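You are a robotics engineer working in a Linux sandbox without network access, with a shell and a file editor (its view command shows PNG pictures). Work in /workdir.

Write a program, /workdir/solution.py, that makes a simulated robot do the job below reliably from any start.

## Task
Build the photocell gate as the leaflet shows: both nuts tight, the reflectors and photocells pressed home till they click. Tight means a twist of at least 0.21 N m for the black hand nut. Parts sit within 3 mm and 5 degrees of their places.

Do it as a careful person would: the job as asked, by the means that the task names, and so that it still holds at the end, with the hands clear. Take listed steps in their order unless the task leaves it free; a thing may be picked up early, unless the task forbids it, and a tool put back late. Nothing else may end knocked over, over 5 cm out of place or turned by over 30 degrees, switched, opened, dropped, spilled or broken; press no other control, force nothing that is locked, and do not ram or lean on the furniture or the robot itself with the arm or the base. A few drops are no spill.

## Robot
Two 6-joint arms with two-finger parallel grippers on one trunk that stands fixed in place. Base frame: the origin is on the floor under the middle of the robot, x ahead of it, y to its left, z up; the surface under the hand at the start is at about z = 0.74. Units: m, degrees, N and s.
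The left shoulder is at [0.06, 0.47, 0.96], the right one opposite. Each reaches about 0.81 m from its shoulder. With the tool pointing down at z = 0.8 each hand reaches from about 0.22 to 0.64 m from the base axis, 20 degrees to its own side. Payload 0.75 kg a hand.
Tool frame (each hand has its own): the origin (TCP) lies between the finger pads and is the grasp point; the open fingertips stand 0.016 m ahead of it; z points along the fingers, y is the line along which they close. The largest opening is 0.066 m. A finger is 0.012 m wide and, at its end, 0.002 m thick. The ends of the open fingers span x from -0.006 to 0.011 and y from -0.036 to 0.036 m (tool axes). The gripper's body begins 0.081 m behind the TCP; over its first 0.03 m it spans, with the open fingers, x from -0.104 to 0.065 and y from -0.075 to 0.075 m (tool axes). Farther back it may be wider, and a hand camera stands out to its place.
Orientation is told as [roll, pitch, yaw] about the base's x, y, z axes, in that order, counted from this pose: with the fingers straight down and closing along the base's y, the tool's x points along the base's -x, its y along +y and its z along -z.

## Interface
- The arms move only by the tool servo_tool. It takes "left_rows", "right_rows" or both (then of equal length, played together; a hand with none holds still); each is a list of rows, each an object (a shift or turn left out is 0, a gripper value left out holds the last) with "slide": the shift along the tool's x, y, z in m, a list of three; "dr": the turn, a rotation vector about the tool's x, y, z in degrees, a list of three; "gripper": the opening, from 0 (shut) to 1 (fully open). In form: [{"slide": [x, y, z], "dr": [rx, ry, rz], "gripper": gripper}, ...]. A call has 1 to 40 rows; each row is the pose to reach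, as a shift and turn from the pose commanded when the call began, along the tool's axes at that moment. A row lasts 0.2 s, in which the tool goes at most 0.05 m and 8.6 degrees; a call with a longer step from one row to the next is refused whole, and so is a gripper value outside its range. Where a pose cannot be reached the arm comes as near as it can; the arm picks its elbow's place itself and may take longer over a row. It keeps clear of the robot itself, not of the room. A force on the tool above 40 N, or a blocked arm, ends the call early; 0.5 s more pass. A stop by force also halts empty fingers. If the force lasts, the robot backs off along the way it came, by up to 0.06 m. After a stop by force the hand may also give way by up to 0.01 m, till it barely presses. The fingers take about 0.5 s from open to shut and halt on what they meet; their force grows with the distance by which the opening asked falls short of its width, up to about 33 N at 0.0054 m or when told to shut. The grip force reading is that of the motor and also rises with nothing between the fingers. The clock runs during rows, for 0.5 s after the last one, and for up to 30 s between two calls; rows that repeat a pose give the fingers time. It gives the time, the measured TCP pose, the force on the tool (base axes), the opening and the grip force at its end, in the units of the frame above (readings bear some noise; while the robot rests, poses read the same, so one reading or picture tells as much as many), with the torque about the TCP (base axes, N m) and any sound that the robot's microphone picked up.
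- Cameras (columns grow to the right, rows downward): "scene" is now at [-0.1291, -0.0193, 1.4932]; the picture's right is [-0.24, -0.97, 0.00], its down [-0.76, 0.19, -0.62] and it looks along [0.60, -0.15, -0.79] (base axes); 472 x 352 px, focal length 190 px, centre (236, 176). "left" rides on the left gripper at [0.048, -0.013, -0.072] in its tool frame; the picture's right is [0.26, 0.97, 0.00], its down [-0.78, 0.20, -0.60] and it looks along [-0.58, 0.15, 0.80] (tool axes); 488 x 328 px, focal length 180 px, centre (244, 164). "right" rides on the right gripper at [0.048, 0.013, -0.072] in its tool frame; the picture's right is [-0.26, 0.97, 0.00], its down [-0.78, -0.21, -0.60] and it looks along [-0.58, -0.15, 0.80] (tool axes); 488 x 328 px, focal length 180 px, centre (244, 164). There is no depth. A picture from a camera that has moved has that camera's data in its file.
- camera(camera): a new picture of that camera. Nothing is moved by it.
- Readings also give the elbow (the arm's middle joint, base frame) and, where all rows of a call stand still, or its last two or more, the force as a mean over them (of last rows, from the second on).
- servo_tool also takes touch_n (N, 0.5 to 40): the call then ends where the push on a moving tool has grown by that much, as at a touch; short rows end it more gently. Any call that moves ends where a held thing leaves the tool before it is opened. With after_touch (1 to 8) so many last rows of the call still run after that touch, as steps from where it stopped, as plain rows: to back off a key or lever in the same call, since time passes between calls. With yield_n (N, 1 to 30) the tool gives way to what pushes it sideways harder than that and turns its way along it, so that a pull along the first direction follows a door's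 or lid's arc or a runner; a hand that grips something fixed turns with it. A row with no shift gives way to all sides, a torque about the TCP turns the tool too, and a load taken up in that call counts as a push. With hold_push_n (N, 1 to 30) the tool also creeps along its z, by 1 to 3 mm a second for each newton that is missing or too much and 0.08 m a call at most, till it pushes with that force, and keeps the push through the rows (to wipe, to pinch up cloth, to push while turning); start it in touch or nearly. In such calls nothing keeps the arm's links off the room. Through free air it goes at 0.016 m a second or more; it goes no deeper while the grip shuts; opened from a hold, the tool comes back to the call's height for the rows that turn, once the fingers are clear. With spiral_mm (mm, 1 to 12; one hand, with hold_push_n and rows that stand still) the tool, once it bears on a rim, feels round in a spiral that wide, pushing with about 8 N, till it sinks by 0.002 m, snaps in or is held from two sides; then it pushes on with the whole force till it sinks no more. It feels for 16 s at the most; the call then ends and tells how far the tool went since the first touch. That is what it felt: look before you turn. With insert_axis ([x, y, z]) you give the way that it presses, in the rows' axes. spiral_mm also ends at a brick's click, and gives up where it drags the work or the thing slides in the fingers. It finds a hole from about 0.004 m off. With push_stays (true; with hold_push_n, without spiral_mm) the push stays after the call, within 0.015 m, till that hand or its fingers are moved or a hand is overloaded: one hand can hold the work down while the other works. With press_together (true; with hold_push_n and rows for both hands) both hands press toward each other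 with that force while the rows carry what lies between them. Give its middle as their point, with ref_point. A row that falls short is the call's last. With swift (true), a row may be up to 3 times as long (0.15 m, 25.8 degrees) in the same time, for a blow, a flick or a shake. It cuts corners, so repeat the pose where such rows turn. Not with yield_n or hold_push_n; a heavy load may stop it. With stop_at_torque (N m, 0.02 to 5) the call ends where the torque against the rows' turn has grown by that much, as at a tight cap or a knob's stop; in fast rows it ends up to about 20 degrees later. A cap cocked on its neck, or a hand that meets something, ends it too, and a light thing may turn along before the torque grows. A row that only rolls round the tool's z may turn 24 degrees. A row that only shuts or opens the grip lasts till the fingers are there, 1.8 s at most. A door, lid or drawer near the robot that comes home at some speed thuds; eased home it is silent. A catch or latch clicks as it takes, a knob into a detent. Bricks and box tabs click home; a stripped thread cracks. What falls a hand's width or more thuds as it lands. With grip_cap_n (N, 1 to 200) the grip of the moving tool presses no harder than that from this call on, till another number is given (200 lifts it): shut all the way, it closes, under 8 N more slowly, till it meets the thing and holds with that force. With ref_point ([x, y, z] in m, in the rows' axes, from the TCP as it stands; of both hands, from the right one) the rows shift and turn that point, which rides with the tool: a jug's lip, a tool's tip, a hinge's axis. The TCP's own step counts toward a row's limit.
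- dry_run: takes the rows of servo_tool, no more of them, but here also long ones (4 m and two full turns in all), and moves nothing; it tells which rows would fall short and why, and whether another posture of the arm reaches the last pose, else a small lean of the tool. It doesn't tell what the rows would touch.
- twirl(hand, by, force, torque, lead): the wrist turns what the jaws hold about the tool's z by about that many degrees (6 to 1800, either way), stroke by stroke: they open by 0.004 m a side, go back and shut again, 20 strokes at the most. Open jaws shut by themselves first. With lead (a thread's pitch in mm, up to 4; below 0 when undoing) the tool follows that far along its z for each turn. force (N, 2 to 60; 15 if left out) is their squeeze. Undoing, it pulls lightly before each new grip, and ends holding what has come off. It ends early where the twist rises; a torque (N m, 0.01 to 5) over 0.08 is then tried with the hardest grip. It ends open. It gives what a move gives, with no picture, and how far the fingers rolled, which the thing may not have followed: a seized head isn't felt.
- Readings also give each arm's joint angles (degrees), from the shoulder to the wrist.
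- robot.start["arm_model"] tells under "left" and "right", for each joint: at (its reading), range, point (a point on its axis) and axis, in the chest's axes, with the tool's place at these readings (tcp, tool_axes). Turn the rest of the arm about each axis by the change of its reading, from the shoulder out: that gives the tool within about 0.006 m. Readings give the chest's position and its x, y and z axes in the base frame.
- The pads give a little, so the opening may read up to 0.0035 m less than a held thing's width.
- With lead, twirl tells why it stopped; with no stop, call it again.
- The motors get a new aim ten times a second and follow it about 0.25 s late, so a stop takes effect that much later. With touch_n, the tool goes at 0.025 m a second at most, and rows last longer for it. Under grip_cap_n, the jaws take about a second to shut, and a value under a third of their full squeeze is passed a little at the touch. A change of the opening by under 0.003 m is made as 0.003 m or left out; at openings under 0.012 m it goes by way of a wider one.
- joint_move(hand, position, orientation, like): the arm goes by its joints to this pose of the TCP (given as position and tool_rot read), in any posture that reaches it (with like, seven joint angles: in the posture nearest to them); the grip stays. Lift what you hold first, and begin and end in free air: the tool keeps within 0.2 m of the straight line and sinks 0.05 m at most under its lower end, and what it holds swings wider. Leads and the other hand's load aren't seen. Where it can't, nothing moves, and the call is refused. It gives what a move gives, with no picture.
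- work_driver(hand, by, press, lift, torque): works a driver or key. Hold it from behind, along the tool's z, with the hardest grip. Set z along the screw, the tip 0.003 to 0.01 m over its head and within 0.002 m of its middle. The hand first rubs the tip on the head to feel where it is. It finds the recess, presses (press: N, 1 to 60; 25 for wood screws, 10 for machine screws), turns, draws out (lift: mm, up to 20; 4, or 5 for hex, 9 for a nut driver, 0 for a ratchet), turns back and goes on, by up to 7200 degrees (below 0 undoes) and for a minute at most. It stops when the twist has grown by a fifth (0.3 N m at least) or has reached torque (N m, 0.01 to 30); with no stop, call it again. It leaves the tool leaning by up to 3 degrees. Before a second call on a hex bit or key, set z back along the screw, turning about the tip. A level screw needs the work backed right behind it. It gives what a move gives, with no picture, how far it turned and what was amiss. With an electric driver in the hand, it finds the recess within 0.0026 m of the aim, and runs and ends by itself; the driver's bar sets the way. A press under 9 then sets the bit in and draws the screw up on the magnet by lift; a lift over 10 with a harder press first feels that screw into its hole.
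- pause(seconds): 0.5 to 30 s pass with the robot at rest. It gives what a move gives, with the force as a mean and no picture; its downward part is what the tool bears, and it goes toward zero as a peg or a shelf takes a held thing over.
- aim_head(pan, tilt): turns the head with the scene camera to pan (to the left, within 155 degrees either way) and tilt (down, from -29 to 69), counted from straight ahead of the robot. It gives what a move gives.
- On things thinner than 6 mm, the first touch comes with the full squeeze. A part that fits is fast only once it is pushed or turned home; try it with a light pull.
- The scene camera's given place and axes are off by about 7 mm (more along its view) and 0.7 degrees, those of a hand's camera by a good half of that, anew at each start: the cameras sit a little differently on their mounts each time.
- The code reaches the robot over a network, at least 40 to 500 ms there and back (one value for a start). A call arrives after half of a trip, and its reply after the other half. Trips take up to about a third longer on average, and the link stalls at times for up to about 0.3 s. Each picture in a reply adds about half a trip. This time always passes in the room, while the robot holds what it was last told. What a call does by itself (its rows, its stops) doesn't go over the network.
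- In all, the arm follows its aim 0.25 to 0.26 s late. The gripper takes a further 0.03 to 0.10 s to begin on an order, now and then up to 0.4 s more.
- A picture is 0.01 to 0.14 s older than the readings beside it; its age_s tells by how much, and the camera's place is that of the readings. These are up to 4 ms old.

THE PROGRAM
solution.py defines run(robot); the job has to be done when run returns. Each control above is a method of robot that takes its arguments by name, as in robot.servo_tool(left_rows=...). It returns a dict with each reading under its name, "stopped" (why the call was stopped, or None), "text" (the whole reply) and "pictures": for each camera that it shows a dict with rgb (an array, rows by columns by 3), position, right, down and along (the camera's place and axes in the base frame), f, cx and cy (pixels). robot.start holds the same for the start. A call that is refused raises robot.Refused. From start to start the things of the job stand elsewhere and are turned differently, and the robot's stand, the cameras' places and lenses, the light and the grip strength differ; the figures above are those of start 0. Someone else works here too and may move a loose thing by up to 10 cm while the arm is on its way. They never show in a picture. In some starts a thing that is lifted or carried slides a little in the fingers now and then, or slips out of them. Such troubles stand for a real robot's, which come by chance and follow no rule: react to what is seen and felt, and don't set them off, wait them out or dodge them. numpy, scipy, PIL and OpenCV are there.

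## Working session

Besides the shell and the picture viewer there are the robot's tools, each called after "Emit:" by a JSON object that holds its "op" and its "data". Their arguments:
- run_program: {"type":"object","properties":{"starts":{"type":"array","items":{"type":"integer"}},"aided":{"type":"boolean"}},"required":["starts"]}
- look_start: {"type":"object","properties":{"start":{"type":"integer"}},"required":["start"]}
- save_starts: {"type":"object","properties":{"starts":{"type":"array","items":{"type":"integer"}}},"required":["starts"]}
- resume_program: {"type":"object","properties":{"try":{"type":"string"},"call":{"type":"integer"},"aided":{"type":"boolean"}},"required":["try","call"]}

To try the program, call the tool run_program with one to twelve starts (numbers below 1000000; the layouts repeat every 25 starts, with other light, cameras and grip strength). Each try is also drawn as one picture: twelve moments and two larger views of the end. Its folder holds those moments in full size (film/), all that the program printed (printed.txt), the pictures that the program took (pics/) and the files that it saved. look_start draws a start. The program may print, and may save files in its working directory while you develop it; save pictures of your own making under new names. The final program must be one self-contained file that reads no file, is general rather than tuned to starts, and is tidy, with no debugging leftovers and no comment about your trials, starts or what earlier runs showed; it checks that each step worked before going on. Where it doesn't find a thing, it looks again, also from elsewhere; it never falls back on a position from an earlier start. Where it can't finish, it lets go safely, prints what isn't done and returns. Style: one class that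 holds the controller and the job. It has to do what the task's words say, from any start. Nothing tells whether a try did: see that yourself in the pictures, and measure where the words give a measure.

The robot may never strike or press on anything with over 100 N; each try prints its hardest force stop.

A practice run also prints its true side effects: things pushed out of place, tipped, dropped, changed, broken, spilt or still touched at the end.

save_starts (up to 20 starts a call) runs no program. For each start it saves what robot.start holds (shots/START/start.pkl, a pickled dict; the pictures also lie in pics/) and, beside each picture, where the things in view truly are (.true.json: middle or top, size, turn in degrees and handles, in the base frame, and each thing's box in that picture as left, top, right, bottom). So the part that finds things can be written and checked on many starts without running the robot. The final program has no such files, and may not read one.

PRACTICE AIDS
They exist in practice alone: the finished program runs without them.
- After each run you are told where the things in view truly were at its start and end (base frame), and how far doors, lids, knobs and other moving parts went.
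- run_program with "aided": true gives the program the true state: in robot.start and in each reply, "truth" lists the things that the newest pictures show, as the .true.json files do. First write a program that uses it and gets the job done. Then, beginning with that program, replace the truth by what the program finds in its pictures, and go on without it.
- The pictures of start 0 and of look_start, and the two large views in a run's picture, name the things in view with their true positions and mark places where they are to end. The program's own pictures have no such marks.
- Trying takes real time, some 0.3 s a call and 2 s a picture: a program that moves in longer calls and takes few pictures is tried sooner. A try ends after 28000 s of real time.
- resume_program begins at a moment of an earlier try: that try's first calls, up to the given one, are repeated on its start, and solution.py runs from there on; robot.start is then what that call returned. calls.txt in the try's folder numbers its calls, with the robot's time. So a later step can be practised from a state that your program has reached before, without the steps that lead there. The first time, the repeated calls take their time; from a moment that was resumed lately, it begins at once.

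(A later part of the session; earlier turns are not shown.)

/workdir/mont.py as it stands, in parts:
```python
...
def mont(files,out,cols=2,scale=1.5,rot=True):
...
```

Emit:
{"op": "run_program", "data": {"starts": [8,11,12,14,17,22], "aided": true}}

```text
start 8: the program ran to its end; ended at 1684 s after 710 calls; force stops 0; side effects: none; picture: runs/023_start8/film.png
truly, at the start (base frame, m): gate base middle [0.49, 0.034, 0.759], turned -88.0 degrees; gate post middle [0.56, 0.296, 0.816], turned -90.0 degrees; guide block middle [0.48, 0.356, 0.755], turned 68.0 degrees; gate post middle [0.56, 0.244, 0.816], turned -90.0 degrees; guide block middle [0.664, 0.351, 0.755], turned 132.0 degrees; cross bar middle [0.586, 0.059, 0.747], turned -87.0 degrees; black hand nut middle [0.366, 0.086, 0.748], turned -26.0 degrees; black hand nut middle [0.615, -0.379, 0.748], turned 64.0 degrees; barrel photocell middle [0.382, -0.024, 0.783], turned 112.0 degrees; reflector middle [0.345, -0.207, 0.747], turned 169.0 degrees; barrel photocell middle [0.557, -0.253, 0.785], turned -104.0 degrees; reflector middle [0.322, -0.381, 0.747], turned -27.0 degrees; barrel photocell middle [0.258, -0.132, 0.783], turned 173.0 degrees; reflector middle [0.412, -0.222, 0.747], turned -129.0 degrees
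truly, at the end (base frame, m): gate base middle [0.354, 0.344, 0.759], turned -68.0 degrees; gate post middle [0.313, 0.444, 0.825], turned -71.0 degrees; guide block middle [0.395, 0.244, 0.793], turned 110.0 degrees; gate post middle [0.395, 0.244, 0.825], turned -70.0 degrees; guide block middle [0.313, 0.444, 0.793], turned 110.0 degrees; cross bar middle [0.354, 0.344, 0.875], turned -68.0 degrees; black hand nut middle [0.395, 0.244, 0.891], turned -54.0 degrees; black hand nut middle [0.313, 0.444, 0.891], turned 78.0 degrees; barrel photocell middle [0.373, 0.296, 0.885], turned -94.0 degrees; reflector middle [0.374, 0.296, 0.761], turned -139.0 degrees; barrel photocell middle [0.335, 0.392, 0.885], turned -3.0 degrees; reflector middle [0.334, 0.392, 0.761], turned -3.0 degrees; barrel photocell middle [0.354, 0.344, 0.885], turned -158.0 degrees; reflector middle [0.354, 0.344, 0.761], turned -58.0 degrees
Setback: the reflector is not where it was
LEFT [] 710 calls

start 11: the program ran to its end; ended at 8267 s after 4630 calls; force stops 64, the hardest at 48 N; side effects: none; picture: runs/023_start11/film.png
truly, at the start (base frame, m): gate base middle [0.475, 0.045, 0.759], turned -88.0 degrees; gate post middle [0.56, 0.296, 0.816], turned -90.0 degrees; guide block middle [0.487, 0.239, 0.755], turned 149.0 degrees; gate post middle [0.56, 0.244, 0.816], turned -90.0 degrees; guide block middle [0.344, 0.157, 0.755], turned 114.0 degrees; cross bar middle [0.591, 0.072, 0.747], turned -98.0 degrees; black hand nut middle [0.376, -0.057, 0.748], turned -166.0 degrees; black hand nut middle [0.492, -0.205, 0.748], turned -122.0 degrees; barrel photocell middle [0.611, -0.14, 0.785], turned 149.0 degrees; reflector middle [0.534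, -0.322, 0.747], turned 129.0 degrees; barrel photocell middle [0.421, -0.251, 0.783], turned -168.0 degrees; reflector middle [0.336, -0.19, 0.747], turned -48.0 degrees; barrel photocell middle [0.552, -0.173, 0.783], turned 76.0 degrees; reflector middle [0.387, 0.054, 0.747], turned -50.0 degrees
truly, at the end (base frame, m): gate base middle [0.396, 0.441, 0.759], turned -81.0 degrees; gate post middle [0.38, 0.548, 0.825], turned -81.0 degrees; guide block middle [0.38, 0.548, 0.793], turned -81.0 degrees; gate post middle [0.413, 0.334, 0.825], turned 9.0 degrees; guide block middle [0.413, 0.335, 0.793], turned 99.0 degrees; cross bar middle [0.396, 0.441, 0.875], turned -81.0 degrees; black hand nut middle [0.413, 0.334, 0.891], turned 176.0 degrees; black hand nut middle [0.38, 0.548, 0.891], turned -37.0 degrees; barrel photocell middle [0.611, -0.14, 0.785], turned 149.0 degrees; reflector middle [0.388, 0.493, 0.761], turned -168.0 degrees; barrel photocell middle [0.421, -0.251, 0.783], turned -168.0 degrees; reflector middle [0.396, 0.441, 0.761], turned 21.0 degrees; barrel photocell middle [0.552, -0.173, 0.783], turned 76.0 degrees; reflector middle [0.404, 0.39, 0.761], turned -11.0 degrees
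Setback: the reflector is not where it was
Setback: the nut is not where it was
Setback: the nut does not get tight
Setback: the nut does not get tight
Setback: the nut does not get tight
Setback: the nut does not get tight
Setback: the nut does not get tight
Setback: the nut does not get tight
Setback: the nut does not get tight
Setback: the nut does not get tight
Setback: the nut does not get tight
Setback: the nut does not get tight
Setback: the nut does not get tight
Setback: the nut does not get tight
LEFT [('nut', 108), ('photocell', -52), ('photocell', 0), ('photocell', 52)] 4630 calls

start 12: the program ran to its end; ended at 1116 s after 606 calls; force stops 0; side effects: none; picture: runs/023_start12/film.png
truly, at the start (base frame, m): gate base middle [0.392, 0.091, 0.759], turned -55.0 degrees; gate post middle [0.56, 0.296, 0.816], turned -90.0 degrees; guide block middle [0.629, 0.252, 0.755], turned 110.0 degrees; gate post middle [0.56, 0.244, 0.816], turned -90.0 degrees; guide block middle [0.562, 0.41, 0.755], turned 97.0 degrees; cross bar middle [0.58, 0.035, 0.747], turned -90.0 degrees; black hand nut middle [0.227, -0.122, 0.748], turned -126.0 degrees; black hand nut middle [0.311, -0.114, 0.748], turned -67.0 degrees; barrel photocell middle [0.459, -0.15, 0.783], turned -15.0 degrees; barrel photocell middle [0.294, -0.311, 0.783], turned -2.0 degrees; reflector middle [0.397, -0.089, 0.747], turned 77.0 degrees; barrel photocell middle [0.642, -0.032, 0.783], turned -105.0 degrees; reflector middle [0.635, -0.17, 0.747], turned -133.0 degrees
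truly, at the end (base frame, m): gate base middle [0.345, 0.316, 0.759], turned -77.0 degrees; gate post middle [0.32, 0.421, 0.825], turned -77.0 degrees; guide block middle [0.369, 0.211, 0.793], turned 101.0 degrees; guide block middle [0.32, 0.421, 0.793], turned 103.0 degrees; cross bar middle [0.345, 0.316, 0.875], turned -77.0 degrees; black hand nut middle [0.227, -0.122, 0.748], turned -126.0 degrees; black hand nut middle [0.37, 0.211, 0.891], turned -95.0 degrees; barrel photocell middle [0.459, -0.15, 0.783], turned -15.0 degrees; reflector middle [0.333, 0.367, 0.761], turned -23.0 degrees; barrel photocell middle [0.294, -0.311, 0.783], turned -2.0 degrees; reflector middle [0.357, 0.266, 0.761], turned 120.0 degrees; barrel photocell middle [0.642, -0.032, 0.783], turned -105.0 degrees; reflector middle [0.345, 0.316, 0.761], turned -44.0 degrees
Setback: the fingers did not close well on the nut
Setback: the nut is not where it was
Setback: the nut is not where it was
Setback: the nut is not where it was
Setback: the nut is not where it was
Setback: the nut is not where it was
Setback: the nut is not where it was
Setback: the nut is not where it was
Setback: the fingers did not close well on the nut
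Setback: the nut is not where it was
Setback: the nut is not where it was
Setback: the nut is not where it was
LEFT [('nut', 108), ('photocell', -52), ('photocell', 0), ('photocell', 52)] 606 calls

start 14: the program ran to its end; ended at 1559 s after 744 calls; force stops 0; side effects: none; picture: runs/023_start14/film.png
truly, at the start (base frame, m): gate base middle [0.472, 0.033, 0.759], turned -91.0 degrees; gate post middle [0.56, 0.296, 0.816], turned -90.0 degrees; guide block middle [0.347, -0.008, 0.755], turned -157.0 degrees; gate post middle [0.56, 0.244, 0.816], turned -90.0 degrees; guide block middle [0.471, 0.419, 0.755], turned -72.0 degrees; cross bar middle [0.595, 0.053, 0.747], turned 77.0 degrees; black hand nut middle [0.388, -0.154, 0.748], turned -20.0 degrees; black hand nut middle [0.55, -0.387, 0.748], turned 50.0 degrees; barrel photocell middle [0.468, -0.152, 0.783], turned -145.0 degrees; reflector middle [0.62, -0.212, 0.747], turned -159.0 degrees; barrel photocell middle [0.374, -0.083, 0.783], turned 131.0 degrees; reflector middle [0.527, -0.143, 0.747], turned 62.0 degrees; barrel photocell middle [0.471, -0.353, 0.783], turned 157.0 degrees; reflector middle [0.679, -0.321, 0.747], turned -11.0 degrees
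truly, at the end (base frame, m): gate base middle [0.37, 0.339, 0.759], turned -74.0 degrees; gate post middle [0.339, 0.443, 0.825], turned -76.0 degrees; guide block middle [0.4, 0.235, 0.793], turned -76.0 degrees; gate post middle [0.4, 0.235, 0.825], turned -76.0 degrees; guide block middle [0.339, 0.443, 0.793], turned -76.0 degrees; cross bar middle [0.369, 0.339, 0.875], turned -73.0 degrees; black hand nut middle [0.4, 0.235, 0.891], turned -45.0 degrees; black hand nut middle [0.339, 0.443, 0.891], turned 136.0 degrees; barrel photocell middle [0.369, 0.339, 0.885], turned -103.0 degrees; reflector middle [0.37, 0.339, 0.761], turned -81.0 degrees; barrel photocell middle [0.384, 0.289, 0.885], turned 177.0 degrees; reflector middle [0.384, 0.289, 0.761], turned -176.0 degrees; barrel photocell middle [0.354, 0.389, 0.885], turned -116.0 degrees; reflector middle [0.355, 0.389, 0.761], turned 66.0 degrees
LEFT [] 744 calls

start 17: the program ran to its end; ended at 2205 s after 955 calls; force stops 0; side effects: gate nut is still touched; gate bar is still touched; picture: runs/023_start17/film.png
truly, at the start (base frame, m): gate base middle [0.418, -0.085, 0.759], turned -167.0 degrees; gate post middle [0.61, 0.296, 0.816], turned -90.0 degrees; guide block middle [0.485, 0.34, 0.755], turned 115.0 degrees; gate post middle [0.61, 0.244, 0.816], turned -90.0 degrees; guide block middle [0.467, 0.083, 0.755], turned 60.0 degrees; cross bar middle [0.636, 0.043, 0.747], turned -74.0 degrees; black hand nut middle [0.529, -0.277, 0.748], turned -131.0 degrees; black hand nut middle [0.582, -0.385, 0.748], turned -149.0 degrees; barrel photocell middle [0.778, -0.302, 0.783], turned -24.0 degrees; reflector middle [0.416, -0.272, 0.747], turned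 86.0 degrees; barrel photocell middle [0.674, -0.38, 0.783], turned 150.0 degrees; reflector middle [0.58, -0.2, 0.747], turned 17.0 degrees; barrel photocell middle [0.672, -0.284, 0.783], turned -150.0 degrees; reflector middle [0.511, 0.178, 0.747], turned 11.0 degrees
truly, at the end (base frame, m): gate base middle [0.325, 0.254, 0.759], turned 111.0 degrees; gate post middle [0.287, 0.356, 0.825], turned -159.0 degrees; guide block middle [0.287, 0.356, 0.793], turned 111.0 degrees; guide block middle [0.364, 0.154, 0.793], turned 111.0 degrees; cross bar middle [0.325, 0.257, 0.876], turned -69.0 degrees; black hand nut middle [0.366, 0.156, 0.898], turned 130.0 degrees; black hand nut middle [0.368, 0.153, 0.915], turned -96.0 degrees; barrel photocell middle [0.778, -0.302, 0.783], turned -24.0 degrees; reflector middle [0.325, 0.254, 0.761], turned 135.0 degrees; barrel photocell middle [0.674, -0.38, 0.783], turned 150.0 degrees; reflector middle [0.307, 0.303, 0.761], turned 81.0 degrees; barrel photocell middle [0.672, -0.284, 0.783], turned -150.0 degrees; reflector middle [0.344, 0.206, 0.761], turned 1.0 degrees
Setback: the block slipped out of the fingers
Setback: the block is not where it was
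Setback: the bar slipped out of the fingers
Setback: the nut is not on its stud
Setback: the nut is not where it was
Setback: the nut does not go on
Setback: there is no room to put down the nut
Setback: there is no room to put down the nut
Setback: there is no room to put down the nut
Setback: there is no room to put down the nut
Setback: there is no room to put down the nut
Setback: there is no room to put down the nut
Setback: there is no room to put down the nut
Setback: there is no room to put down the nut
Setback: there is no room to put down the nut
LEFT [('nut', -108), ('nut', 108), ('photocell', -52), ('photocell', 0), ('photocell', 52)] 955 calls

start 22: the program ran to its end; ended at 470 s after 275 calls; force stops 0; side effects: none; picture: runs/023_start22/film.png
truly, at the start (base frame, m): gate base middle [0.484, 0.057, 0.759], turned -100.0 degrees; gate post middle [0.56, 0.296, 0.816], turned -90.0 degrees; guide block middle [0.634, 0.096, 0.755], turned -13.0 degrees; gate post middle [0.56, 0.244, 0.816], turned -90.0 degrees; guide block middle [0.403, 0.337, 0.755], turned -10.0 degrees; cross bar middle [0.58, 0.035, 0.747], turned -90.0 degrees; black hand nut middle [0.251, -0.162, 0.748], turned -176.0 degrees; black hand nut middle [0.67, -0.314, 0.748], turned -81.0 degrees; barrel photocell middle [0.324, -0.059, 0.783], turned 154.0 degrees; reflector middle [0.595, -0.381, 0.747], turned -55.0 degrees; barrel photocell middle [0.46, -0.2, 0.783], turned 139.0 degrees; reflector middle [0.25, -0.012, 0.747], turned -150.0 degrees; barrel photocell middle [0.53, -0.258, 0.783], turned 68.0 degrees; reflector middle [0.395, -0.358, 0.747], turned -137.0 degrees
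truly, at the end (base frame, m): gate base middle [0.347, 0.322, 0.759], turned -65.0 degrees; gate post middle [0.302, 0.42, 0.825], turned -65.0 degrees; guide block middle [0.634, 0.096, 0.755], turned -13.0 degrees; gate post middle [0.392, 0.224, 0.825], turned -65.0 degrees; guide block middle [0.392, 0.223, 0.793], turned 115.0 degrees; cross bar middle [0.58, 0.035, 0.747], turned -90.0 degrees; black hand nut middle [0.251, -0.162, 0.748], turned -176.0 degrees; black hand nut middle [0.67, -0.314, 0.748], turned -81.0 degrees; barrel photocell middle [0.324, -0.059, 0.783], turned 154.0 degrees; reflector middle [0.326, 0.369, 0.761], turned 28.0 degrees; barrel photocell middle [0.46, -0.2, 0.783], turned 139.0 degrees; reflector middle [0.369, 0.275, 0.761], turned -110.0 degrees; barrel photocell middle [0.53, -0.258, 0.783], turned 68.0 degrees; reflector middle [0.347, 0.322, 0.761], turned -53.0 degrees
Setback: no block can be got hold of
Setback: no block can be got hold of
Setback: no block can be got hold of
Setback: no block can be got hold of
Setback: no block can be got hold of
Setback: no block can be got hold of
Setback: no block can be got hold of
Setback: no block can be got hold of
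Setback: no block can be got hold of
Setback: no block can be got hold of
Setback: no block can be got hold of
Setback: no block can be got hold of
LEFT [('block', 108), ('bar', 0), ('nut', -108), ('nut', 108), ('photocell', -52), ('photocell', 0), ('photocell', 52)] 275 calls
```

```bash
cd /workdir && grep -n "DONE\|SETBACK" runs/023_start11/log.txt | head -30; awk '/DONE nut -108/{f=1} f' runs/023_start11/log.txt | cut -c1-420 | head -70
```

```text
21:[99 195s] DONE reflector -52
39:[145 287s] DONE reflector 0
42:SETBACK the reflector is not where it was
59:[196 388s] DONE reflector 52
71:[220 433s] DONE post -108
83:[248 482s] DONE post 108
92:[274 537s] DONE block -108
101:[297 582s] DONE block 108
134:[390 754s] DONE bar 0
137:SETBACK the nut is not where it was
160:[509 1114s] DONE nut -108
262:SETBACK the nut does not get tight
355:SETBACK the nut does not get tight
446:SETBACK the nut does not get tight
549:SETBACK the nut does not get tight
644:SETBACK the nut does not get tight
744:SETBACK the nut does not get tight
843:SETBACK the nut does not get tight
934:SETBACK the nut does not get tight
1030:SETBACK the nut does not get tight
1128:SETBACK the nut does not get tight
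1222:SETBACK the nut does not get tight
1316:SETBACK the nut does not get tight
[509 1114s] DONE nut -108
[510 1116s] checkpoint nut108_510
[510 1116s] pick right nut (497,-197,740 y-1 t0) lean 0
[522 1139s]   holds 28.1 in hand off [ 0.8 -0.  -1.5  0.5  0.9  0.1] 0.89 0.95
[529 1152s]   put at (340,20,740 y30 t0) now (340,21,740 y30 t0) 0.87 0.97
[529 1152s] pick left nut (340,21,740 y30 t0) lean 0
[538 1175s]   SLID nut [-2.3 -0.3 -1.2  0.3 -0.9  0.1] 1 0.85 0.94
[538 1175s]   holds 27.5 in hand off [-2.3 -0.3 -2.3  0.3 -1.   0.1] 0.85 0.94
[545 1192s]     settle 2 [-0.9  0.4 -2.2] -> [ 0.6  0.3 -2.1]
[545 1192s]   lined up [0. 0.] nut est [107.5   0.5 170.3] z-axis [-0.1 -0.3] yaw -0.2 fit 0.84 0.92 0.68 TRUE [108.5   1.  172. ] tilt 0 yaw -26
[548 1196s]   feel_in True sunk 4.7
[548 1196s]   press_home True sunk 4.7
[553 1210s]   accept? nut est [108.4   0.1 157.4] z-axis [0.  0.2] yaw -1.0 fit 0.80 0.97 1.00 TRUE [109.3  -0.1 158. ] tilt 0 yaw -4
[558 1226s]   round nut est [108.4   0.  157.1] z-axis [0. 0.] yaw -0.2 fit 0.83 0.97 1.00 TRUE [109.3  -0.1 158. ] tilt 0 yaw -4
  [560] servo_tool: stopped in row 8 (left hand): the torque grew by the amount asked; the commanded pose is now the measured one
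[563 1238s]   round nut est [107.6  -0.  156.7] z-axis [-0.1 -0.1] yaw 0.2 fit 0.79 0.92 1.00 TRUE [107.4   0.2 158. ] tilt 0 yaw -41
  [565] servo_tool: stopped in row 7 (left hand): the torque grew by the amount asked; the commanded pose is now the measured one
[569 1252s]   round nut est [107.3   0.  156.4] z-axis [-0.1 -0.2] yaw 0.2 fit 0.76 0.94 1.00 TRUE [107.4   0.2 158. ] tilt 1 yaw 4
  [571] servo_tool: stopped in row 7 (left hand): the torque grew by the amount asked; the commanded pose is now the measured one
[576 1267s]   round nut est [107.3  -0.  156.4] z-axis [-0.1 -0.3] yaw 0.4 fit 0.74 0.94 1.00 TRUE [107.4   0.2 158. ] tilt 0 yaw -42
  [578] servo_tool: stopped in row 8 (left hand): the torque grew by the amount asked; the commanded pose is now the measured one
  [590] servo_tool: stops so far: 1, the hardest at 40 N | stopped in row 3 (left hand): the force on the tool passed its limit at 40 N (the readings are from after the stop); the commanded pose is now the measured one
[590 1290s]     settle 4 [-1.  13.4 -1.1] -> [-2.5 12.4 -0.2]
[590 1290s]   round nut est [107.3  -0.3 157. ] z-axis [-0.2 -0.3] yaw 0.6 fit 0.86 0.96 1.00 TRUE [107.4   0.2 158. ] tilt 0 yaw 1
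[592 1293s]   TIGHT 0.00 [(0.73, 65.6), (0.93, 65.6), (0.89, 65.6), (0.56, 65.6), (0.32, 65.6)] grip 0.1
[599 1305s]     settle 5 [-1.3 10.   0.6] -> [-0.1 -0.4  0.3]
[599 1305s]   round nut est [107.6  -0.3 157. ] z-axis [-0.2 -0.3] yaw 0.7 fit 0.81 0.97 1.00 TRUE [108.3   0.1 158. ] tilt 0 yaw 15
  [601] servo_tool: stops so far: 1, the hardest at 40 N | stopped in row 7 (left hand): the torque grew by the amount asked; the commanded pose is now the measured one
  [613] servo_tool: stops so far: 2, the hardest at 40 N | stopped in row 4 (left hand): the arm was blocked (hand on something outside); the commanded pose is now the measured one
[613 1329s]     settle 4 [-1.7 14.4 -0.6] -> [-0.4 12.6  0.6]
[613 1329s]   round nut est [107.7  -0.5 156.8] z-axis [-0.2 -0.3] yaw 0.5 fit 0.81 0.94 1.00 TRUE [107.4   0.2 158. ] tilt 0 yaw -35
[615 1332s]   TIGHT 0.00 [(0.83, 65.9), (0.92, 65.9), (1.03, 65.9), (0.64, 65.9), (0.38, 65.9)] grip 0.1
[620 1342s]   round nut est [107.5  -0.2 156.9] z-axis [-0.2 -0.3] yaw 0.3 fit 0.79 0.96 1.00 TRUE [108.3   0.1 158. ] tilt 0 yaw -31
  [622] servo_tool: stops so far: 2, the hardest at 40 N | stopped in row 7 (left hand): the torque grew by the amount asked; the commanded pose is now the measured one
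  [634] servo_tool: stops so far: 3, the hardest at 40 N | stopped in row 4 (left hand): the arm was blocked (hand on something outside); the commanded pose is now the measured one
[634 1366s]     settle 4 [ 0.3 12.8  0.6] -> [-2.  13.   0.3]
[634 1366s]   round nut est [107.7  -0.4 156.7] z-axis [-0.2 -0.3] yaw 0.5 fit 0.84 0.94 1.00 TRUE [107.4   0.2 157. ] tilt 0 yaw 3
[636 1369s]   TIGHT 0.00 [(0.75, 65.6), (0.8, 65.6), (0.91, 65.6), (0.6, 65.6), (0.3, 65.6)] grip 0.0
[642 1380s]     settle 4 [-1.5  9.9  0.6] -> [0.1 0.1 0.3]
[642 1380s]   round nut est [107.5  -0.3 157. ] z-axis [-0.2 -0.3] yaw 0.2 fit 0.82 0.97 1.00 TRUE [108.3   0.1 157. ] tilt 0 yaw 10
  [644] servo_tool: stops so far: 3, the hardest at 40 N | stopped in row 8 (left hand): the torque grew by the amount asked; the commanded pose is now the measured one
  [656] servo_tool: stops so far: 4, the hardest at 40 N | stopped in row 4 (left hand): the arm was blocked (hand on something outside); the commanded pose is now the measured one
[656 1404s]     settle 4 [ 0.5 12.  -0.1] -> [-0.7 11.6  0.4]
[656 1404s]   round nut est [107.5  -0.5 156.6] z-axis [-0.2 -0.3] yaw 0.3 fit 0.86 0.97 1.00 TRUE [107.4   0.2 157. ] tilt 0 yaw -43
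[658 1407s]   TIGHT 0.00 [(0.66, 65.6), (0.9, 65.6), (0.95, 65.6), (0.52, 65.6), (0.31, 65.6)] grip 0.1
[663 1416s]   round nut est [107.7  -0.5 157. ] z-axis [-0.1 -0.3] yaw 0.2 fit 0.80 0.95 1.00 TRUE [108.3   0.1 157. ] tilt 0 yaw -30
  [665] servo_tool: stops so far: 4, the hardest at 40 N | stopped in row 7 (left hand): the torque grew by the amount asked; the commanded pose is now the measured one
  [677] servo_tool: stops so far: 5, the hardest at 40 N | stopped in row 4 (left hand): the arm was blocked (hand on something outside); the commanded pose is now the measured one
[677 1440s]     settle 4 [ 1.3 14.5  1. ] -> [-1.2 13.7  0.9]
[677 1440s]   round nut est [108.   -0.5 156.6] z-axis [-0.1 -0.3] yaw 0.4 fit 0.79 0.95 1.00 TRUE [108.3   0.1 157. ] tilt 0 yaw 4
[679 1443s]   TIGHT 0.00 [(0.92, 65.6), (0.91, 65.6), (1.04, 65.6), (0.69, 65.6), (0.42, 65.6)] grip 0.0
[684 1453s]   round nut est [107.5  -0.3 156.5] z-axis [-0.1 -0.3] yaw 0.1 fit 0.82 0.97 1.00 TRUE [108.3   0.1 157. ] tilt 0 yaw 11
  [686] servo_tool: stops so far: 5, the hardest at 40 N | stopped in row 7 (left hand): the torque grew by the amount asked; the commanded pose is now the measured one
  [697] servo_tool: stops so far: 6, the hardest at 40 N | stopped in row 4 (left hand): the force on the tool passed its limit at 40 N (the readings are from after the stop); the commanded pose is now the measured one
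[697 1475s]   round nut est [107.7  -0.5 156.8] z-axis [-0.1 -0.3] yaw 0.2 fit 0.83 0.95 1.00 TRUE [108.3   0.1 157. ] tilt 0 yaw -41
[699 1479s]   TIGHT 0.00 [(1.01, 65.6), (0.95, 65.6), (1.26, 65.6), (0.6, 65.6), (0.37, 65.6)] grip 0.1
[705 1490s]     settle 4 [-0.4 12.2  0.8] -> [ 0.5  0.6 -0.4]
[705 1490s]   round nut est [107.6  -0.3 156.4] z-axis [-0.1 -0.3] yaw 0.0 fit 0.77 0.96 1.00 TRUE [108.3   0.1 157. ] tilt 0 yaw -33
  [707] servo_tool: stops so far: 6, the hardest at 40 N | stopped in row 6 (left hand): the torque grew by the amount asked; the commanded pose is now the measured one
  [719] servo_tool: stops so far: 7, the hardest at 41 N | stopped in row 4 (left hand): the force on the tool passed its limit at 41 N (the readings are from after the stop); the commanded pose is now the measured one
[719 1514s]     settle 4 [-0.8 13.5 -0.9] -> [-1.4 13.   1. ]
[719 1514s]   round nut est [107.6  -0.1 155.8] z-axis [-0.1 -0.3] yaw 0.0 fit 0.90 0.96 1.00 TRUE [107.4   0.2 157. ] tilt 0 yaw 15
[721 1517s]   TIGHT 0.00 [(0.93, 65.6), (0.92, 65.6), (1.05, 65.6), (0.74, 65.6), (0.35, 65.6)] grip 0.0
[726 1526s]   round nut est [107.2  -0.1 156.1] z-axis [-0.1 -0.3] yaw 0.1 fit 0.82 0.97 1.00 TRUE [107.4   0.2 157. ] tilt 0 yaw 16
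  [728] servo_tool: stops so far: 7, the hardest at 41 N | stopped in row 7 (left hand): the torque grew by the amount asked; the commanded pose is now the measured one
  [740] servo_tool: stops so far: 8, the hardest at 41 N | stopped in row 4 (left hand): the arm was blocked (hand on something outside); the commanded pose is now the measured one
[740 1550s]     settle 4 [ 0.9 12.8  1.1] -> [-0.5 12.3  0.2]
[740 1550s]   round nut est [107.4  -0.3 156.7] z-axis [-0.1 -0.3] yaw -0.0 fit 0.85 0.92 1.00 TRUE [108.3   0.1 157. ] tilt 0 yaw -37
[742 1554s]   TIGHT 0.00 [(0.8, 65.9), (0.83, 65.9), (0.91, 65.9), (0.6, 65.9), (0.34, 65.9)] grip 0.1
[748 1564s]     settle 4 [-1.2  8.9  0.8] -> [ 1.   0.4 -0.3]
```

```bash
cd /workdir && awk '/DONE nut -108/{f=1} f' runs/023_start12/log.txt | cut -c1-400 | head -50; grep survey runs/023_start12/log.txt
```

```text
[464 925s] DONE nut -108
[465 926s] checkpoint nut108_465
[465 926s] pick right nut (228,-126,740 y-2 t0) lean 0
  [470] servo_tool: right hand out of reach, approached as far as the arm can: row 1 (row 1: the arm would meet the robot's body; short by 0.009 m and 1.0 degrees)
  [473] servo_tool: right hand out of reach, approached as far as the arm can: row 1 (row 1: the arm would meet the robot's body; short by 0.011 m and 0.0 degrees)
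  [474] servo_tool: right hand out of reach, approached as far as the arm can: row 1 (row 1: the arm would meet the robot's body; short by 0.009 m and 0.0 degrees)
  [475] servo_tool: right hand out of reach, approached as far as the arm can: row 1 (row 1: the arm would meet the robot's body; short by 0.01 m and 0.0 degrees)
  [476] servo_tool: right hand out of reach, approached as far as the arm can: row 1 (row 1: the arm would meet the robot's body; short by 0.01 m and 0.0 degrees)
  [477] servo_tool: right hand out of reach, approached as far as the arm can: row 1 (row 1: the arm would meet the robot's body; short by 0.009 m and 0.0 degrees)
[477 946s]     settle 5 [ -2.3  -5.7 -30.6] -> [ -2.   -5.3 -29.8]
SETBACK the fingers did not close well on the nut
[482 955s] checkpoint nut108_482
[482 955s] pick right nut (228,-126,740 y-4 t0) lean 0
  [483] servo_tool: right hand out of reach, approached as far as the arm can: row 6 (row 6: the arm is stretched; short by 0.013 m and 0.0 degrees)
SETBACK the nut is not where it was
[484 957s] search ['nut']
  [485] servo_tool: right hand out of reach, approached as far as the arm can: row 1 (row 1: the arm is stretched; short by 0.032 m and 1.0 degrees)
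  [487] servo_tool: right hand out of reach, approached as far as the arm can: row 1 (row 1: the arm is stretched; short by 0.034 m and 1.0 degrees)
  [489] servo_tool: right hand out of reach, approached as far as the arm can: row 1 (row 1: the arm is stretched; short by 0.037 m and 2.0 degrees)
[491 962s] searched [] bas(345,312,741 y103 t0)t3 nut(228,-126,740 y-4 t0)t1 pho(643,-37,740 y-0 t0)t2 pho(460,-154,740 y-1 t0)t3 pho(295,-316,740 y-0 t0)t3 nut(647,-36,740 y-0 t0)t1
[492 964s] checkpoint nut108_492
[492 964s] pick right nut (228,-126,740 y-4 t0) lean 0
  [493] servo_tool: right hand out of reach, approached as far as the arm can: row 1 (row 1: the arm is stretched; short by 0.031 m and 4.0 degrees)
SETBACK the nut is not where it was
[495 967s] checkpoint nut108_495
[495 967s] pick right nut (647,-36,740 y-0 t0) lean 50
  [496] servo_tool: right hand out of reach, approached as far as the arm can: row 1 (row 1: the arm is stretched; short by 0.035 m and 1.0 degrees)
SETBACK the nut is not where it was
[499 975s] checkpoint nut108_499
[499 975s] pick right nut (228,-126,740 y-5 t0) lean 0
  [500] servo_tool: right hand out of reach, approached as far as the arm can: row 12 (row 12: joint 5 at its end (1 is at the shoulder); short by 0.026 m and 3.0 degrees)
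SETBACK the nut is not where it was
[501 978s] search ['nut']
  [502] servo_tool: right hand out of reach, approached as far as the arm can: row 1 (row 1: joint 5 at its end (1 is at the shoulder); short by 0.027 m and 1.0 degrees)
  [505] servo_tool: right hand out of reach, approached as far as the arm can: row 1 (row 1: joint 5 at its end (1 is at the shoulder); short by 0.028 m and 1.0 degrees)
[507 985s] searched [] bas(345,312,741 y103 t0)t3 nut(228,-126,740 y-5 t0)t1 pho(643,-37,740 y-0 t0)t3 pho(460,-155,740 y-1 t0)t3 pho(295,-316,740 y-0 t0)t3
[508 986s] checkpoint nut108_508
[508 986s] pick right nut (228,-126,740 y-5 t0) lean 0
  [509] servo_tool: right hand out of reach, approached as far as the arm can: row 9 (row 9: joint 5 at its end (1 is at the shoulder); short by 0.013 m and 2.0 degrees)
SETBACK the nut is not where it was
[510 989s] search ['nut']
  [511] servo_tool: right hand out of reach, approached as far as the arm can: row 1 (row 1: joint 5 at its end (1 is at the shoulder); short by 0.026 m and 1.0 degrees)
  [514] servo_tool: right hand out of reach, approached as far as the arm can: row 1 (row 1: joint 5 at its end (1 is at the shoulder); short by 0.028 m and 2.0 degrees)
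[516 996s] searched [] bas(345,312,741 y103 t0)t3 nut(228,-126,740 y-6 t0)t1 pho(643,-37,740 y-0 t0)t3 pho(460,-155,740 y-1 t0)t3 pho(296,-316,740 y-0 t0)t3
[517 997s] checkpoint nut108_517
[517 997s] pick right nut (228,-126,740 y-6 t0) lean 0
  [518] servo_tool: right hand out of reach, approached as far as the arm can: row 9 (row 9: joint 5 at its end (1 is at the shoulder); short by 0.009 m and 1.0 degrees)
SETBACK the nut is not where it was
[519 1000s] search ['nut']
  [520] servo_tool: right hand out of reach, approached as far as the arm can: row 1 (row 1: joint 5 at its end (1 is at the shoulder); short by 0.027 m and 2.0 degrees)
[27 60s] survey ['photocell'] bas(393,86,741 y124 t0)t3 pos(561,239,745 y90 t0)t3 pos(561,291,746 y90 t0)t3 bar(581,30,740 y90 t0)t3 blo(564,406,740 y7 t0)t3 ref(398,-94,740 y0 t0)t3 ref(598,-394,740 y-0 t0)t3 nut(312,-120,740 y-1 t0)t3 nut(228,-126,740 y0 t0)t1 blo(630,247,740 y20 t0)t3 pho(643,-38,741 y-0 t0)t3 pho(459,-155,740 y-0 t0)t3 ref(636,-176,740 y0 t0)t1
```

View /workdir/runs/023_start11/film.png

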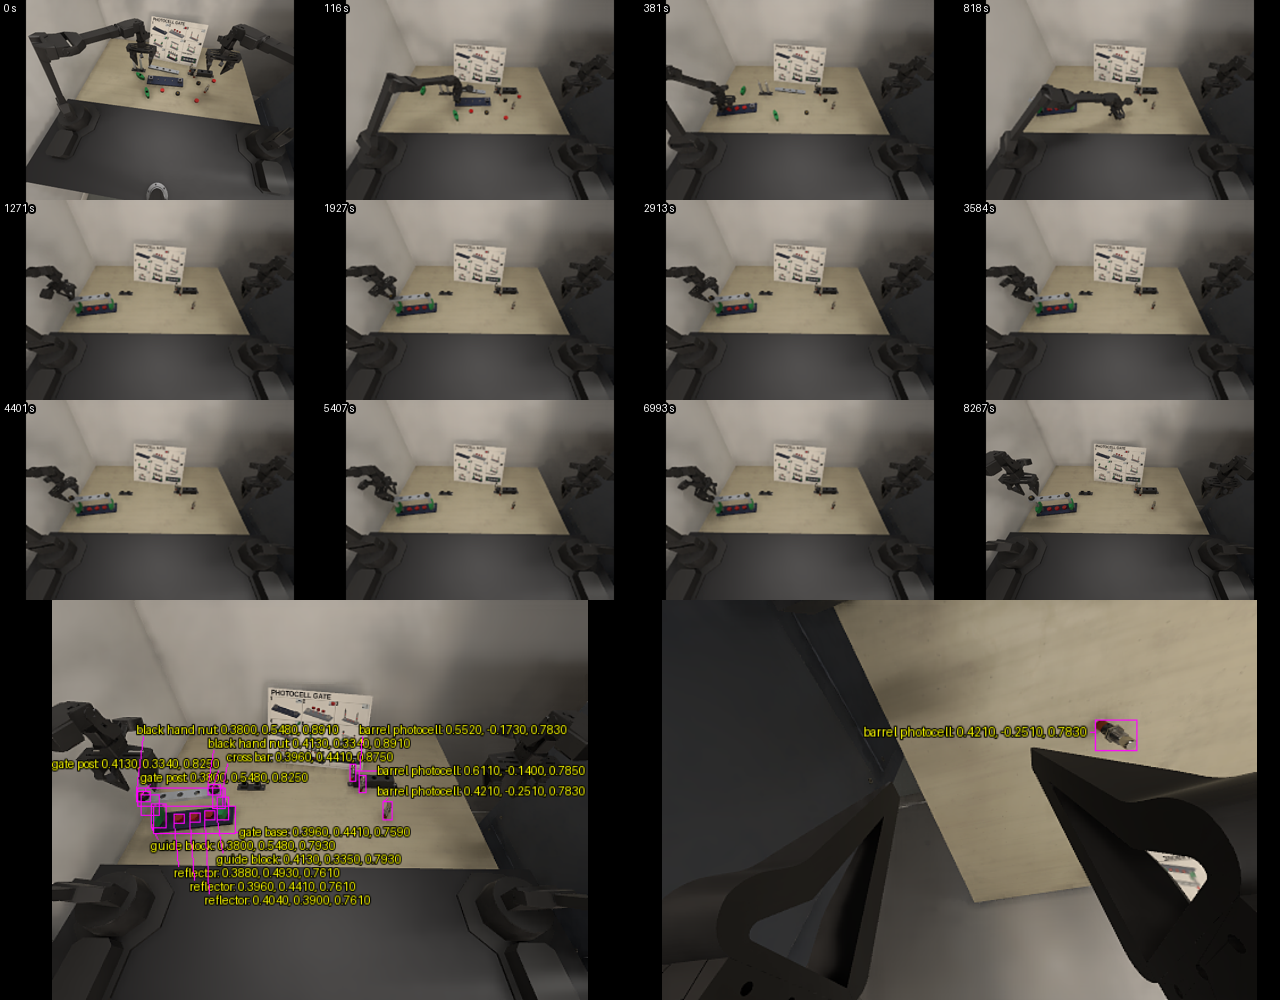

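```bash
cd /workdir && grep -n "tow \|survey" runs/023_start11/log.txt | cut -c1-500; awk '/DONE block 108/{f=1} f' runs/023_start17/log.txt | cut -c1-300 | head -90
```

```text
1:[27 64s] survey [] bas(477,52,741 y92 t0)t3 pos(562,252,745 y90 t0)t3 pos(562,304,745 y90 t0)t3 bar(594,80,740 y82 t0)t3 blo(346,164,740 y25 t0)t3 blo(490,246,740 y59 t0)t3 ref(340,-184,740 y0 t0)t3 ref(389,61,740 y-0 t0)t3 ref(538,-315,740 y-0 t0)t3 nut(379,-51,740 y-0 t0)t3 nut(496,-198,740 y-0 t0)t3 pho(556,-165,740 y1 t0)t3 pho(616,-132,741 y0 t0)t3 pho(425,-244,740 y-0 t0)t3
2:[27 64s] tow base (477,52,741 y92 t0) 20.7 ('left', '(401,454,741 y101 t0)', ['block'])
8:[43 100s] tow base (478,51,741 y92 t0) 20.7 ('left', '(401,454,741 y101 t0)', [])
103:[298 584s] tow bar (595,81,740 y82 t0) 8.4 ('left', '(485,94,740 y127 t0)', [])
[383 864s] DONE block 108
[384 866s] checkpoint bar0_384
[384 866s] tow bar (639,44,740 y106 t0) 7.3 ('left', '(529,137,740 y130 t0)', [])
[406 904s] pick left bar (529,136,740 y130 t0) lean 0
[416 923s]     settle 5 [ 3.4 -1.1  4.5] -> [-0.8  0.7  0.5]
[419 927s]   holds 31.5 in hand off [-0.3 -0.1  0.  -1.1 -0.1 -0. ] 0.88 0.93
  [420] servo_tool: stopped in row 5 (left hand): the held thing left the tool; the commanded pose is now the measured one
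SETBACK the bar slipped out of the fingers
[421 932s] search ['bar']
[424 936s] searched [] bas(327,256,742 y111 t0)t3 nut(586,-384,740 y1 t0)t3 nut(533,-277,740 y3 t0)t3 pho(678,-379,740 y-1 t0)t3 pho(783,-300,740 y-0 t0)t3 pho(676,-282,740 y-0 t0)t3 bar(520,142,740 y134 t0)t1
[425 939s] checkpoint bar0_425
[425 939s] pick left bar (520,142,740 y134 t0) lean 0
[436 957s]   SLID bar [-2.2 -0.1  0.2 -0.1 -0.3 -0.2] 1 0.87 0.93
[436 957s]   holds 31.5 in hand off [-1.6 -0.1 -0.5 -0.1 -0.3 -0.2] 0.87 0.93
[441 970s]     settle 0 [ 0.5  0.1 -0.5] -> [ 0.5  0.1 -0.5]
[441 970s]   lined up [0. 0.] bar est [  0.2   0.3 168.1] z-axis [-0.1  0. ] yaw 0.0 fit 0.87 0.92 0.53 TRUE [  0.9  -0.4 168. ] tilt 0 yaw 0
[444 979s]     bear 12 w 2 moved [-0.4 -0.  -0.2] foot [ -0.4  -0.1 156.4] [0.0, -0.9, 9.7]
[446 985s]     bear 12 w 4 moved [-3.3  3.3 -8.8] foot [  4.2   2.  147.6] [1.1, -1.0, -0.6]
[448 988s]   feel_in False sunk 11.9
[451 992s]   SLID bar [ 0.3  0.  -0.3 -0.8 -6.4 -0.1] 1 0.86 0.93
[453 997s]     settle 2 [-0.7  0.4 -1.6] -> [-0.2  0.3  1.2]
[453 997s]   lined up [0. 0.] bar est [ -0.2  -0.3 166.4] z-axis [ 0.1 -0. ] yaw 0.1 fit 0.86 0.93 0.53 TRUE [  0.9  -0.4 169. ] tilt 7 yaw 0
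[458 1005s]   feel_in True sunk 19.4
[460 1008s]     bear 12 w 0 moved [ 0.5 -0.  -0.1] foot [ -0.1  -1.5 127.5] [1.6, -1.1, 13.2]
[461 1010s]     bear 0 w 0 moved [ 0.1 -0.1  0.1] foot [ -0.2  -1.6 127.6] [2.3, -2.9, -0.2]
[461 1010s]   press_home True sunk 28.5
[465 1015s]   accept? bar est [  0.8  -0.1 135.9] z-axis [-0.2  0.1] yaw -0.1 fit 0.97 0.97 0.71 TRUE [  0.9  -0.4 135. ] tilt 0 yaw 0
[465 1015s] DONE bar 0
[466 1017s] checkpoint nut-108_466
[466 1017s] pick right nut (533,-277,740 y3 t0) lean 0
[475 1037s]   holds 27.3 in hand off [ 0.9 -0.   2.   0.7  0.1 -0. ] 0.83 0.87
[482 1052s]   put at (340,0,740 y44 t0) now (340,-1,740 y44 t0) 0.83 0.97
[482 1052s] pick left nut (340,-1,740 y44 t0) lean 0
[493 1080s]     settle 5 [-0.6 -1.6  1.8] -> [0.6 0.1 0.4]
[496 1084s]   SLID nut [-2.5 -0.3  0.3 -0.4 -0.3  0.2] 1 0.86 0.94
[496 1084s]   holds 27.9 in hand off [-2.8 -0.3 -0.1 -0.4 -0.4  0.2] 0.86 0.94
[506 1103s]     settle 5 [-0.7  0.1 -1.3] -> [-0.2  0.4 -1. ]
[506 1103s]   lined up [0. 0.] nut est [-108.5   -0.3  169.3] z-axis [-0.  0.] yaw 15.1 fit 0.89 0.94 0.70 TRUE [-107.3   -0.6  171. ] tilt 1 yaw -32
[508 1107s]   feel_in True sunk 4.5
[508 1107s]   press_home True sunk 4.5
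[513 1120s]   accept? nut est [-107.9   -0.5  158.2] z-axis [0.3 0.1] yaw 0.3 fit 0.86 0.96 1.00 TRUE [-108.3   -0.2  158. ] tilt 0 yaw 16
[518 1136s]   round nut est [-108.1   -0.4  158.6] z-axis [-0. -0.] yaw 0.1 fit 0.98 0.91 1.00 TRUE [-108.3   -0.2  158. ] tilt 0 yaw 16
SETBACK the nut is not on its stud
[526 1173s] search ['nut']
[593 1385s] searched [] bas(327,256,742 y111 t0)t3 nut(586,-384,740 y2 t0)t3 pho(678,-379,740 y-1 t0)t3 pho(783,-300,740 y-0 t0)t3 pho(676,-282,740 y-0 t0)t3 nut(356,531,740 y0 t0)t1
[594 1387s] checkpoint nut-108_594
[594 1387s] pick left nut (356,531,740 y0 t0) lean 0
SETBACK the nut is not where it was
[597 1397s] search ['nut']
[664 1609s] searched [] bas(327,256,742 y111 t0)t3 nut(586,-384,740 y2 t0)t3 pho(678,-379,740 y-1 t0)t3 pho(783,-300,740 y-1 t0)t3 pho(676,-282,740 y1 t0)t3 nut(350,491,756 y134 t90)t1
[665 1611s] checkpoint nut-108_665
[665 1611s] pick right nut (586,-384,740 y2 t0) lean 0
[674 1628s]   holds 27.3 in hand off [-1.9 -0.  -0.5  0.2 -1.4 -0.1] 0.83 0.92
[681 1644s]   put at (340,0,740 y59 t0) now (340,0,740 y61 t0) 0.82 0.97
[681 1644s] pick left nut (340,0,740 y61 t0) lean 0
[692 1672s]   holds 29.1 in hand off [-0.7  0.1 -0.1 -0.8  0.7 -0.2] 0.83 0.95
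[702 1692s]     settle 5 [-0.3  0.1 -5.4] -> [-0.8 -0.3  0. ]
[702 1692s]   lined up [0. 0.] nut est [-108.3   -0.8  168. ] z-axis [0.3 0.2] yaw 29.7 fit 0.68 0.93 0.78 TRUE [-108.3   -0.2  174. ] tilt 1 yaw -43
[705 1699s]     bear 12 w 2 moved [ 0.4  0.5 -0.5] foot [-109.9   -0.8  159.1] [1.1, -0.5, 13.2]
[707 1705s]     bear 12 w 4 moved [-0.7  1.4 -1.4] foot [-108.3   -0.6  157.7] [-1.6, 1.0, 10.8]
[708 1707s]   feel_in False sunk -2.0
[711 1710s]   SLID nut [ 0.9 -0.4 -8.1 -1.   1.2 -0.2] 1 0.75 0.94
[716 1719s]     settle 5 [-0.1 -1.7 -7.3] -> [-0.4  0.5 -2.1]
[717 1719s]   SLID nut [-4.3 -0.1 -2.8 -0.2  0.1  0. ] 1 0.77 0.95
[722 1729s]     settle 5 [-2.1  4.2 -5.2] -> [-1.8  1.4 -5.2]
[728 1738s]     settle 5 [-1.7  2.4 -5.5] -> [-1.1  0.6 -2.7]
[728 1738s]   lined up [0. 0.] nut est [-109.2   -0.8  170.8] z-axis [0.2 0. ] yaw 30.2 fit 0.80 0.95 0.72 TRUE [-110.5   -0.4  174. ] tilt 1 yaw -23
[731 1747s]     bear 12 w 2 moved [ 0.3  0.3 -0.3] foot [-112.    -1.4  162.1] [0.1, 0.1, 13.2]
[733 1753s]     bear 12 w 4 moved [ 0.6  0.1 -1.4] foot [-111.7   -2.1  160.7] [-0.3, -0.5, 11.7]
[734 1755s]   feel_in False sunk -4.8
[737 1758s]   SLID nut [-0.1  0.1 -4.7  1.2 -1.8 -0.1] 1 0.78 0.95
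[742 1767s]     settle 5 [-0.8  1.8 -5.7] -> [-1.9  1.2 -4.9]
[748 1777s]     settle 5 [-1.   1.6 -4.8] -> [ 1.3  1.3 -1.9]
[748 1777s]   lined up [1.1 0.5] nut est [-109.     0.5  169.9] z-axis [-0.2  0.5] yaw 29.2 fit 0.78 0.94 0.65 TRUE [-108.4   -3.4  174. ] tilt 2 yaw -23
[751 1785s]     bear 12 w 2 moved [-0.3 -0.4 -0.4] foot [-111.    -0.   161.4] [2.2, -2.9, 14.2]
[753 1791s]     bear 12 w 4 moved [ 0.3 -0.6 -1.7] foot [-111.1    0.   159.8] [1.2, -1.8, 10.7]
[754 1793s]   feel_in False sunk -3.9
[757 1796s]   SLID nut [-0.5 -0.  -4.5 -0.4 -2.6 -0.2] 1 0.76 0.95
[762 1806s]     settle 5 [-2.5  0.5 -5.1] -> [-1.6  1.1 -4.4]
[768 1815s]     settle 5 [-2.   0.3 -5.5] -> [-2.7  1.9 -4.5]
[768 1815s]   lined up [-1.4  0.4] nut est [-110.1   -0.7  172.5] z-axis [0.8 0.2] yaw 30.2 fit 0.71 0.95 0.72 TRUE [-105.7    0.9  174. ] tilt 2 yaw -24
[771 1824s]     bear 12 w 2 moved [ 0.3  0.2 -0.7] foot [-111.    -0.8  163.5] [-2.1, 3.8, 12.8]
[773 1830s]     bear 12 w 4 moved [ 0.3  0.2 -2.5] foot [-110.3   -1.   161. ] [-1.7, 1.7, 10.9]
[774 1832s]   feel_in False sunk -5.1
[777 1835s]   SLID nut [-0.4  0.  -4.  -0.2 -1.6 -0. ] 1 0.72 0.95
[782 1844s]     settle 5 [-0.9  0.7 -5.8] -> [-1.1  0.4 -3. ]
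[783 1844s]   SLID nut [ 0.1  0.  -1.7 -0.1 -1.9 -0. ] 1 0.71 0.95
[788 1854s]     settle 5 [-0.7  0.3 -5.1] -> [-1.3  0.9 -4.1]
[794 1864s]     settle 5 [-1.2  0.9 -4.5] -> [-2.6  2.2 -4.7]
[794 1864s]   lined up [ 0.9 -1.5] nut est [-112.9   -2.   172.7] z-axis [0.3 0.1] yaw 30.0 fit 0.72 0.95 0.75 TRUE [-108.3   -0.2  174. ] tilt 1 yaw -25
```

```bash
cd /workdir && cat mont.py crop.py off.py | head -60; ls runs/023_start17/seen | tr '\n' ' ' | grep -o "05[0-3][0-9].jpg" | tr '\n' ' '
```

```text
import sys,cv2,numpy as np
def mont(files,out,cols=2,scale=1.5,rot=True):
    ims=[]
    for f in files:
        im=cv2.imread(f) if isinstance(f,str) else f
        if rot and isinstance(f,str) and 'scene' not in f and 'film' not in f: im=im[::-1,::-1].copy()
        im=cv2.resize(im,None,fx=scale,fy=scale,interpolation=cv2.INTER_CUBIC)
        if isinstance(f,str): cv2.putText(im,f.split('/')[-1][:-4],(3,14),0,0.5,(0,255,255),1)
        ims.append(im)
    H=max(i.shape[0] for i in ims);W=max(i.shape[1] for i in ims)
    rows=(len(ims)+cols-1)//cols
    M=np.zeros((rows*H,cols*W,3),np.uint8)
    for k,i in enumerate(ims): M[k//cols*H:k//cols*H+i.shape[0],k%cols*W:k%cols*W+i.shape[1]]=i
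    cv2.imwrite(out,M)
if __name__=='__main__':
    mont(sys.argv[4:],sys.argv[1],int(sys.argv[2]),float(sys.argv[3]))
import pickle,sys,cv2,numpy as np
from an14 import load
def pics(run):
    out={};L=load(f'runs/{run}/replies.pkl')
    for n,(name,k,r) in enumerate(L):
        if name=='camera': out[n]=(k['camera'],r['pictures'][k['camera']],r)
    return out
def crop(p,box,scale,gamma=.6):
    im=p[1]['rgb'][...,::-1]
    if p[0]!='scene': im=im[::-1,::-1]
    x,y,w,h=box;im=(255*(im[y:y+h,x:x+w]/255.)**gamma).astype(np.uint8)
    return cv2.resize(im,None,fx=scale,fy=scale,interpolation=cv2.INTER_CUBIC)
# offline replay of logged pictures through the filter
import os,pickle,sys,time,numpy as np,cv2
cv2.setNumThreads(1)
src=''.join(open(f'/workdir/src/{f}.py').read() for f in('a_geometry','b_models','b_parts','b_vision','c_filter','d_motion','e_plan','f_job') if os.path.exists(f'/workdir/src/{f}.py'))
os.makedirs(f'/tmp/g{os.getpid()}',exist_ok=True);open(f'/tmp/g{os.getpid()}/gate_src.py','w').write(src);sys.path.insert(0,f'/tmp/g{os.getpid()}')
from gate_src import *
import gate_src as G
from mont import mont
np.set_printoptions(linewidth=200,suppress=True,precision=2)
NAME={'gate base':'base','gate post':'post','guide block':'block','cross bar':'bar','black hand nut':'nut','barrel photocell':'photocell','reflector':'reflector','leaflet':'leaflet'}
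class Fake:
    def __init__(s,pics,last): s.start=dict(last,pictures=pics)
    def camera(s,camera): return {'pictures':{camera:s.pic}}
def draw(g,view,rgb,scale=2):
    m=cv2.resize(rgb[...,::-1],None,fx=scale,fy=scale,interpolation=cv2.INTER_CUBIC);L=[]
    for t,pose,e in g.outlines(view,g.things):
        col=(255,255,0) if g.fits(t.fit) else (255,0,255)
        for u in e.pixels: cv2.circle(m,tuple(int(round(((a+.5)*scale-.5)*16)) for a in u),8,col,-1,cv2.LINE_AA,4)
        L.append((e.pixels.mean(0)*scale,t))
    flip=view.camera!='scene'
    if flip: m=m[::-1,::-1].copy()
    for u,t in L:
        if flip: u=np.array(m.shape[1::-1])-u
        if t.fit: cv2.putText(m,f'{t.kind[:3]} {t.fit.match*100:.0f} {t.fit.fill*100:.0f}',(int(u[0])+8,int(u[1])+25),0,.4,(0,255,255),1,cv2.LINE_AA)
    return m
def load(s):
    pics,L=pickle.load(open(f'/workdir/runs/009_start{s}/log.pkl','rb'));L=[e for e in L if e['k']=='pic']
    truth={(t['name'],tuple(t['centre'])):t for e in L for t in e['truth']}
    r=Fake(pics,L[0]['last']);return r,GateBuilder(r),L,list(truth.values())
def report(g,truth):
    out=[];used=set()
    for t in truth:
0501.jpg 0513.jpg 0516.jpg 0524.jpg 0525.jpg 0528.jpg 0530.jpg 0533.jpg 0535.jpg 0538.jpg 
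```

```bash
cd /workdir && python3 mont.py /tmp/m.png 2 0.7 runs/023_start17/seen/{0516,0524,0525,0528}.jpg 2>&1; python3 - <<'E'
import cv2
from mont import mont
mont([f'runs/023_start17/seen/{n}.jpg' for n in ('0516','0524','0525','0528')],'/tmp/m.png',2,.75,rot=False)
E
```

```text
(no output)
```

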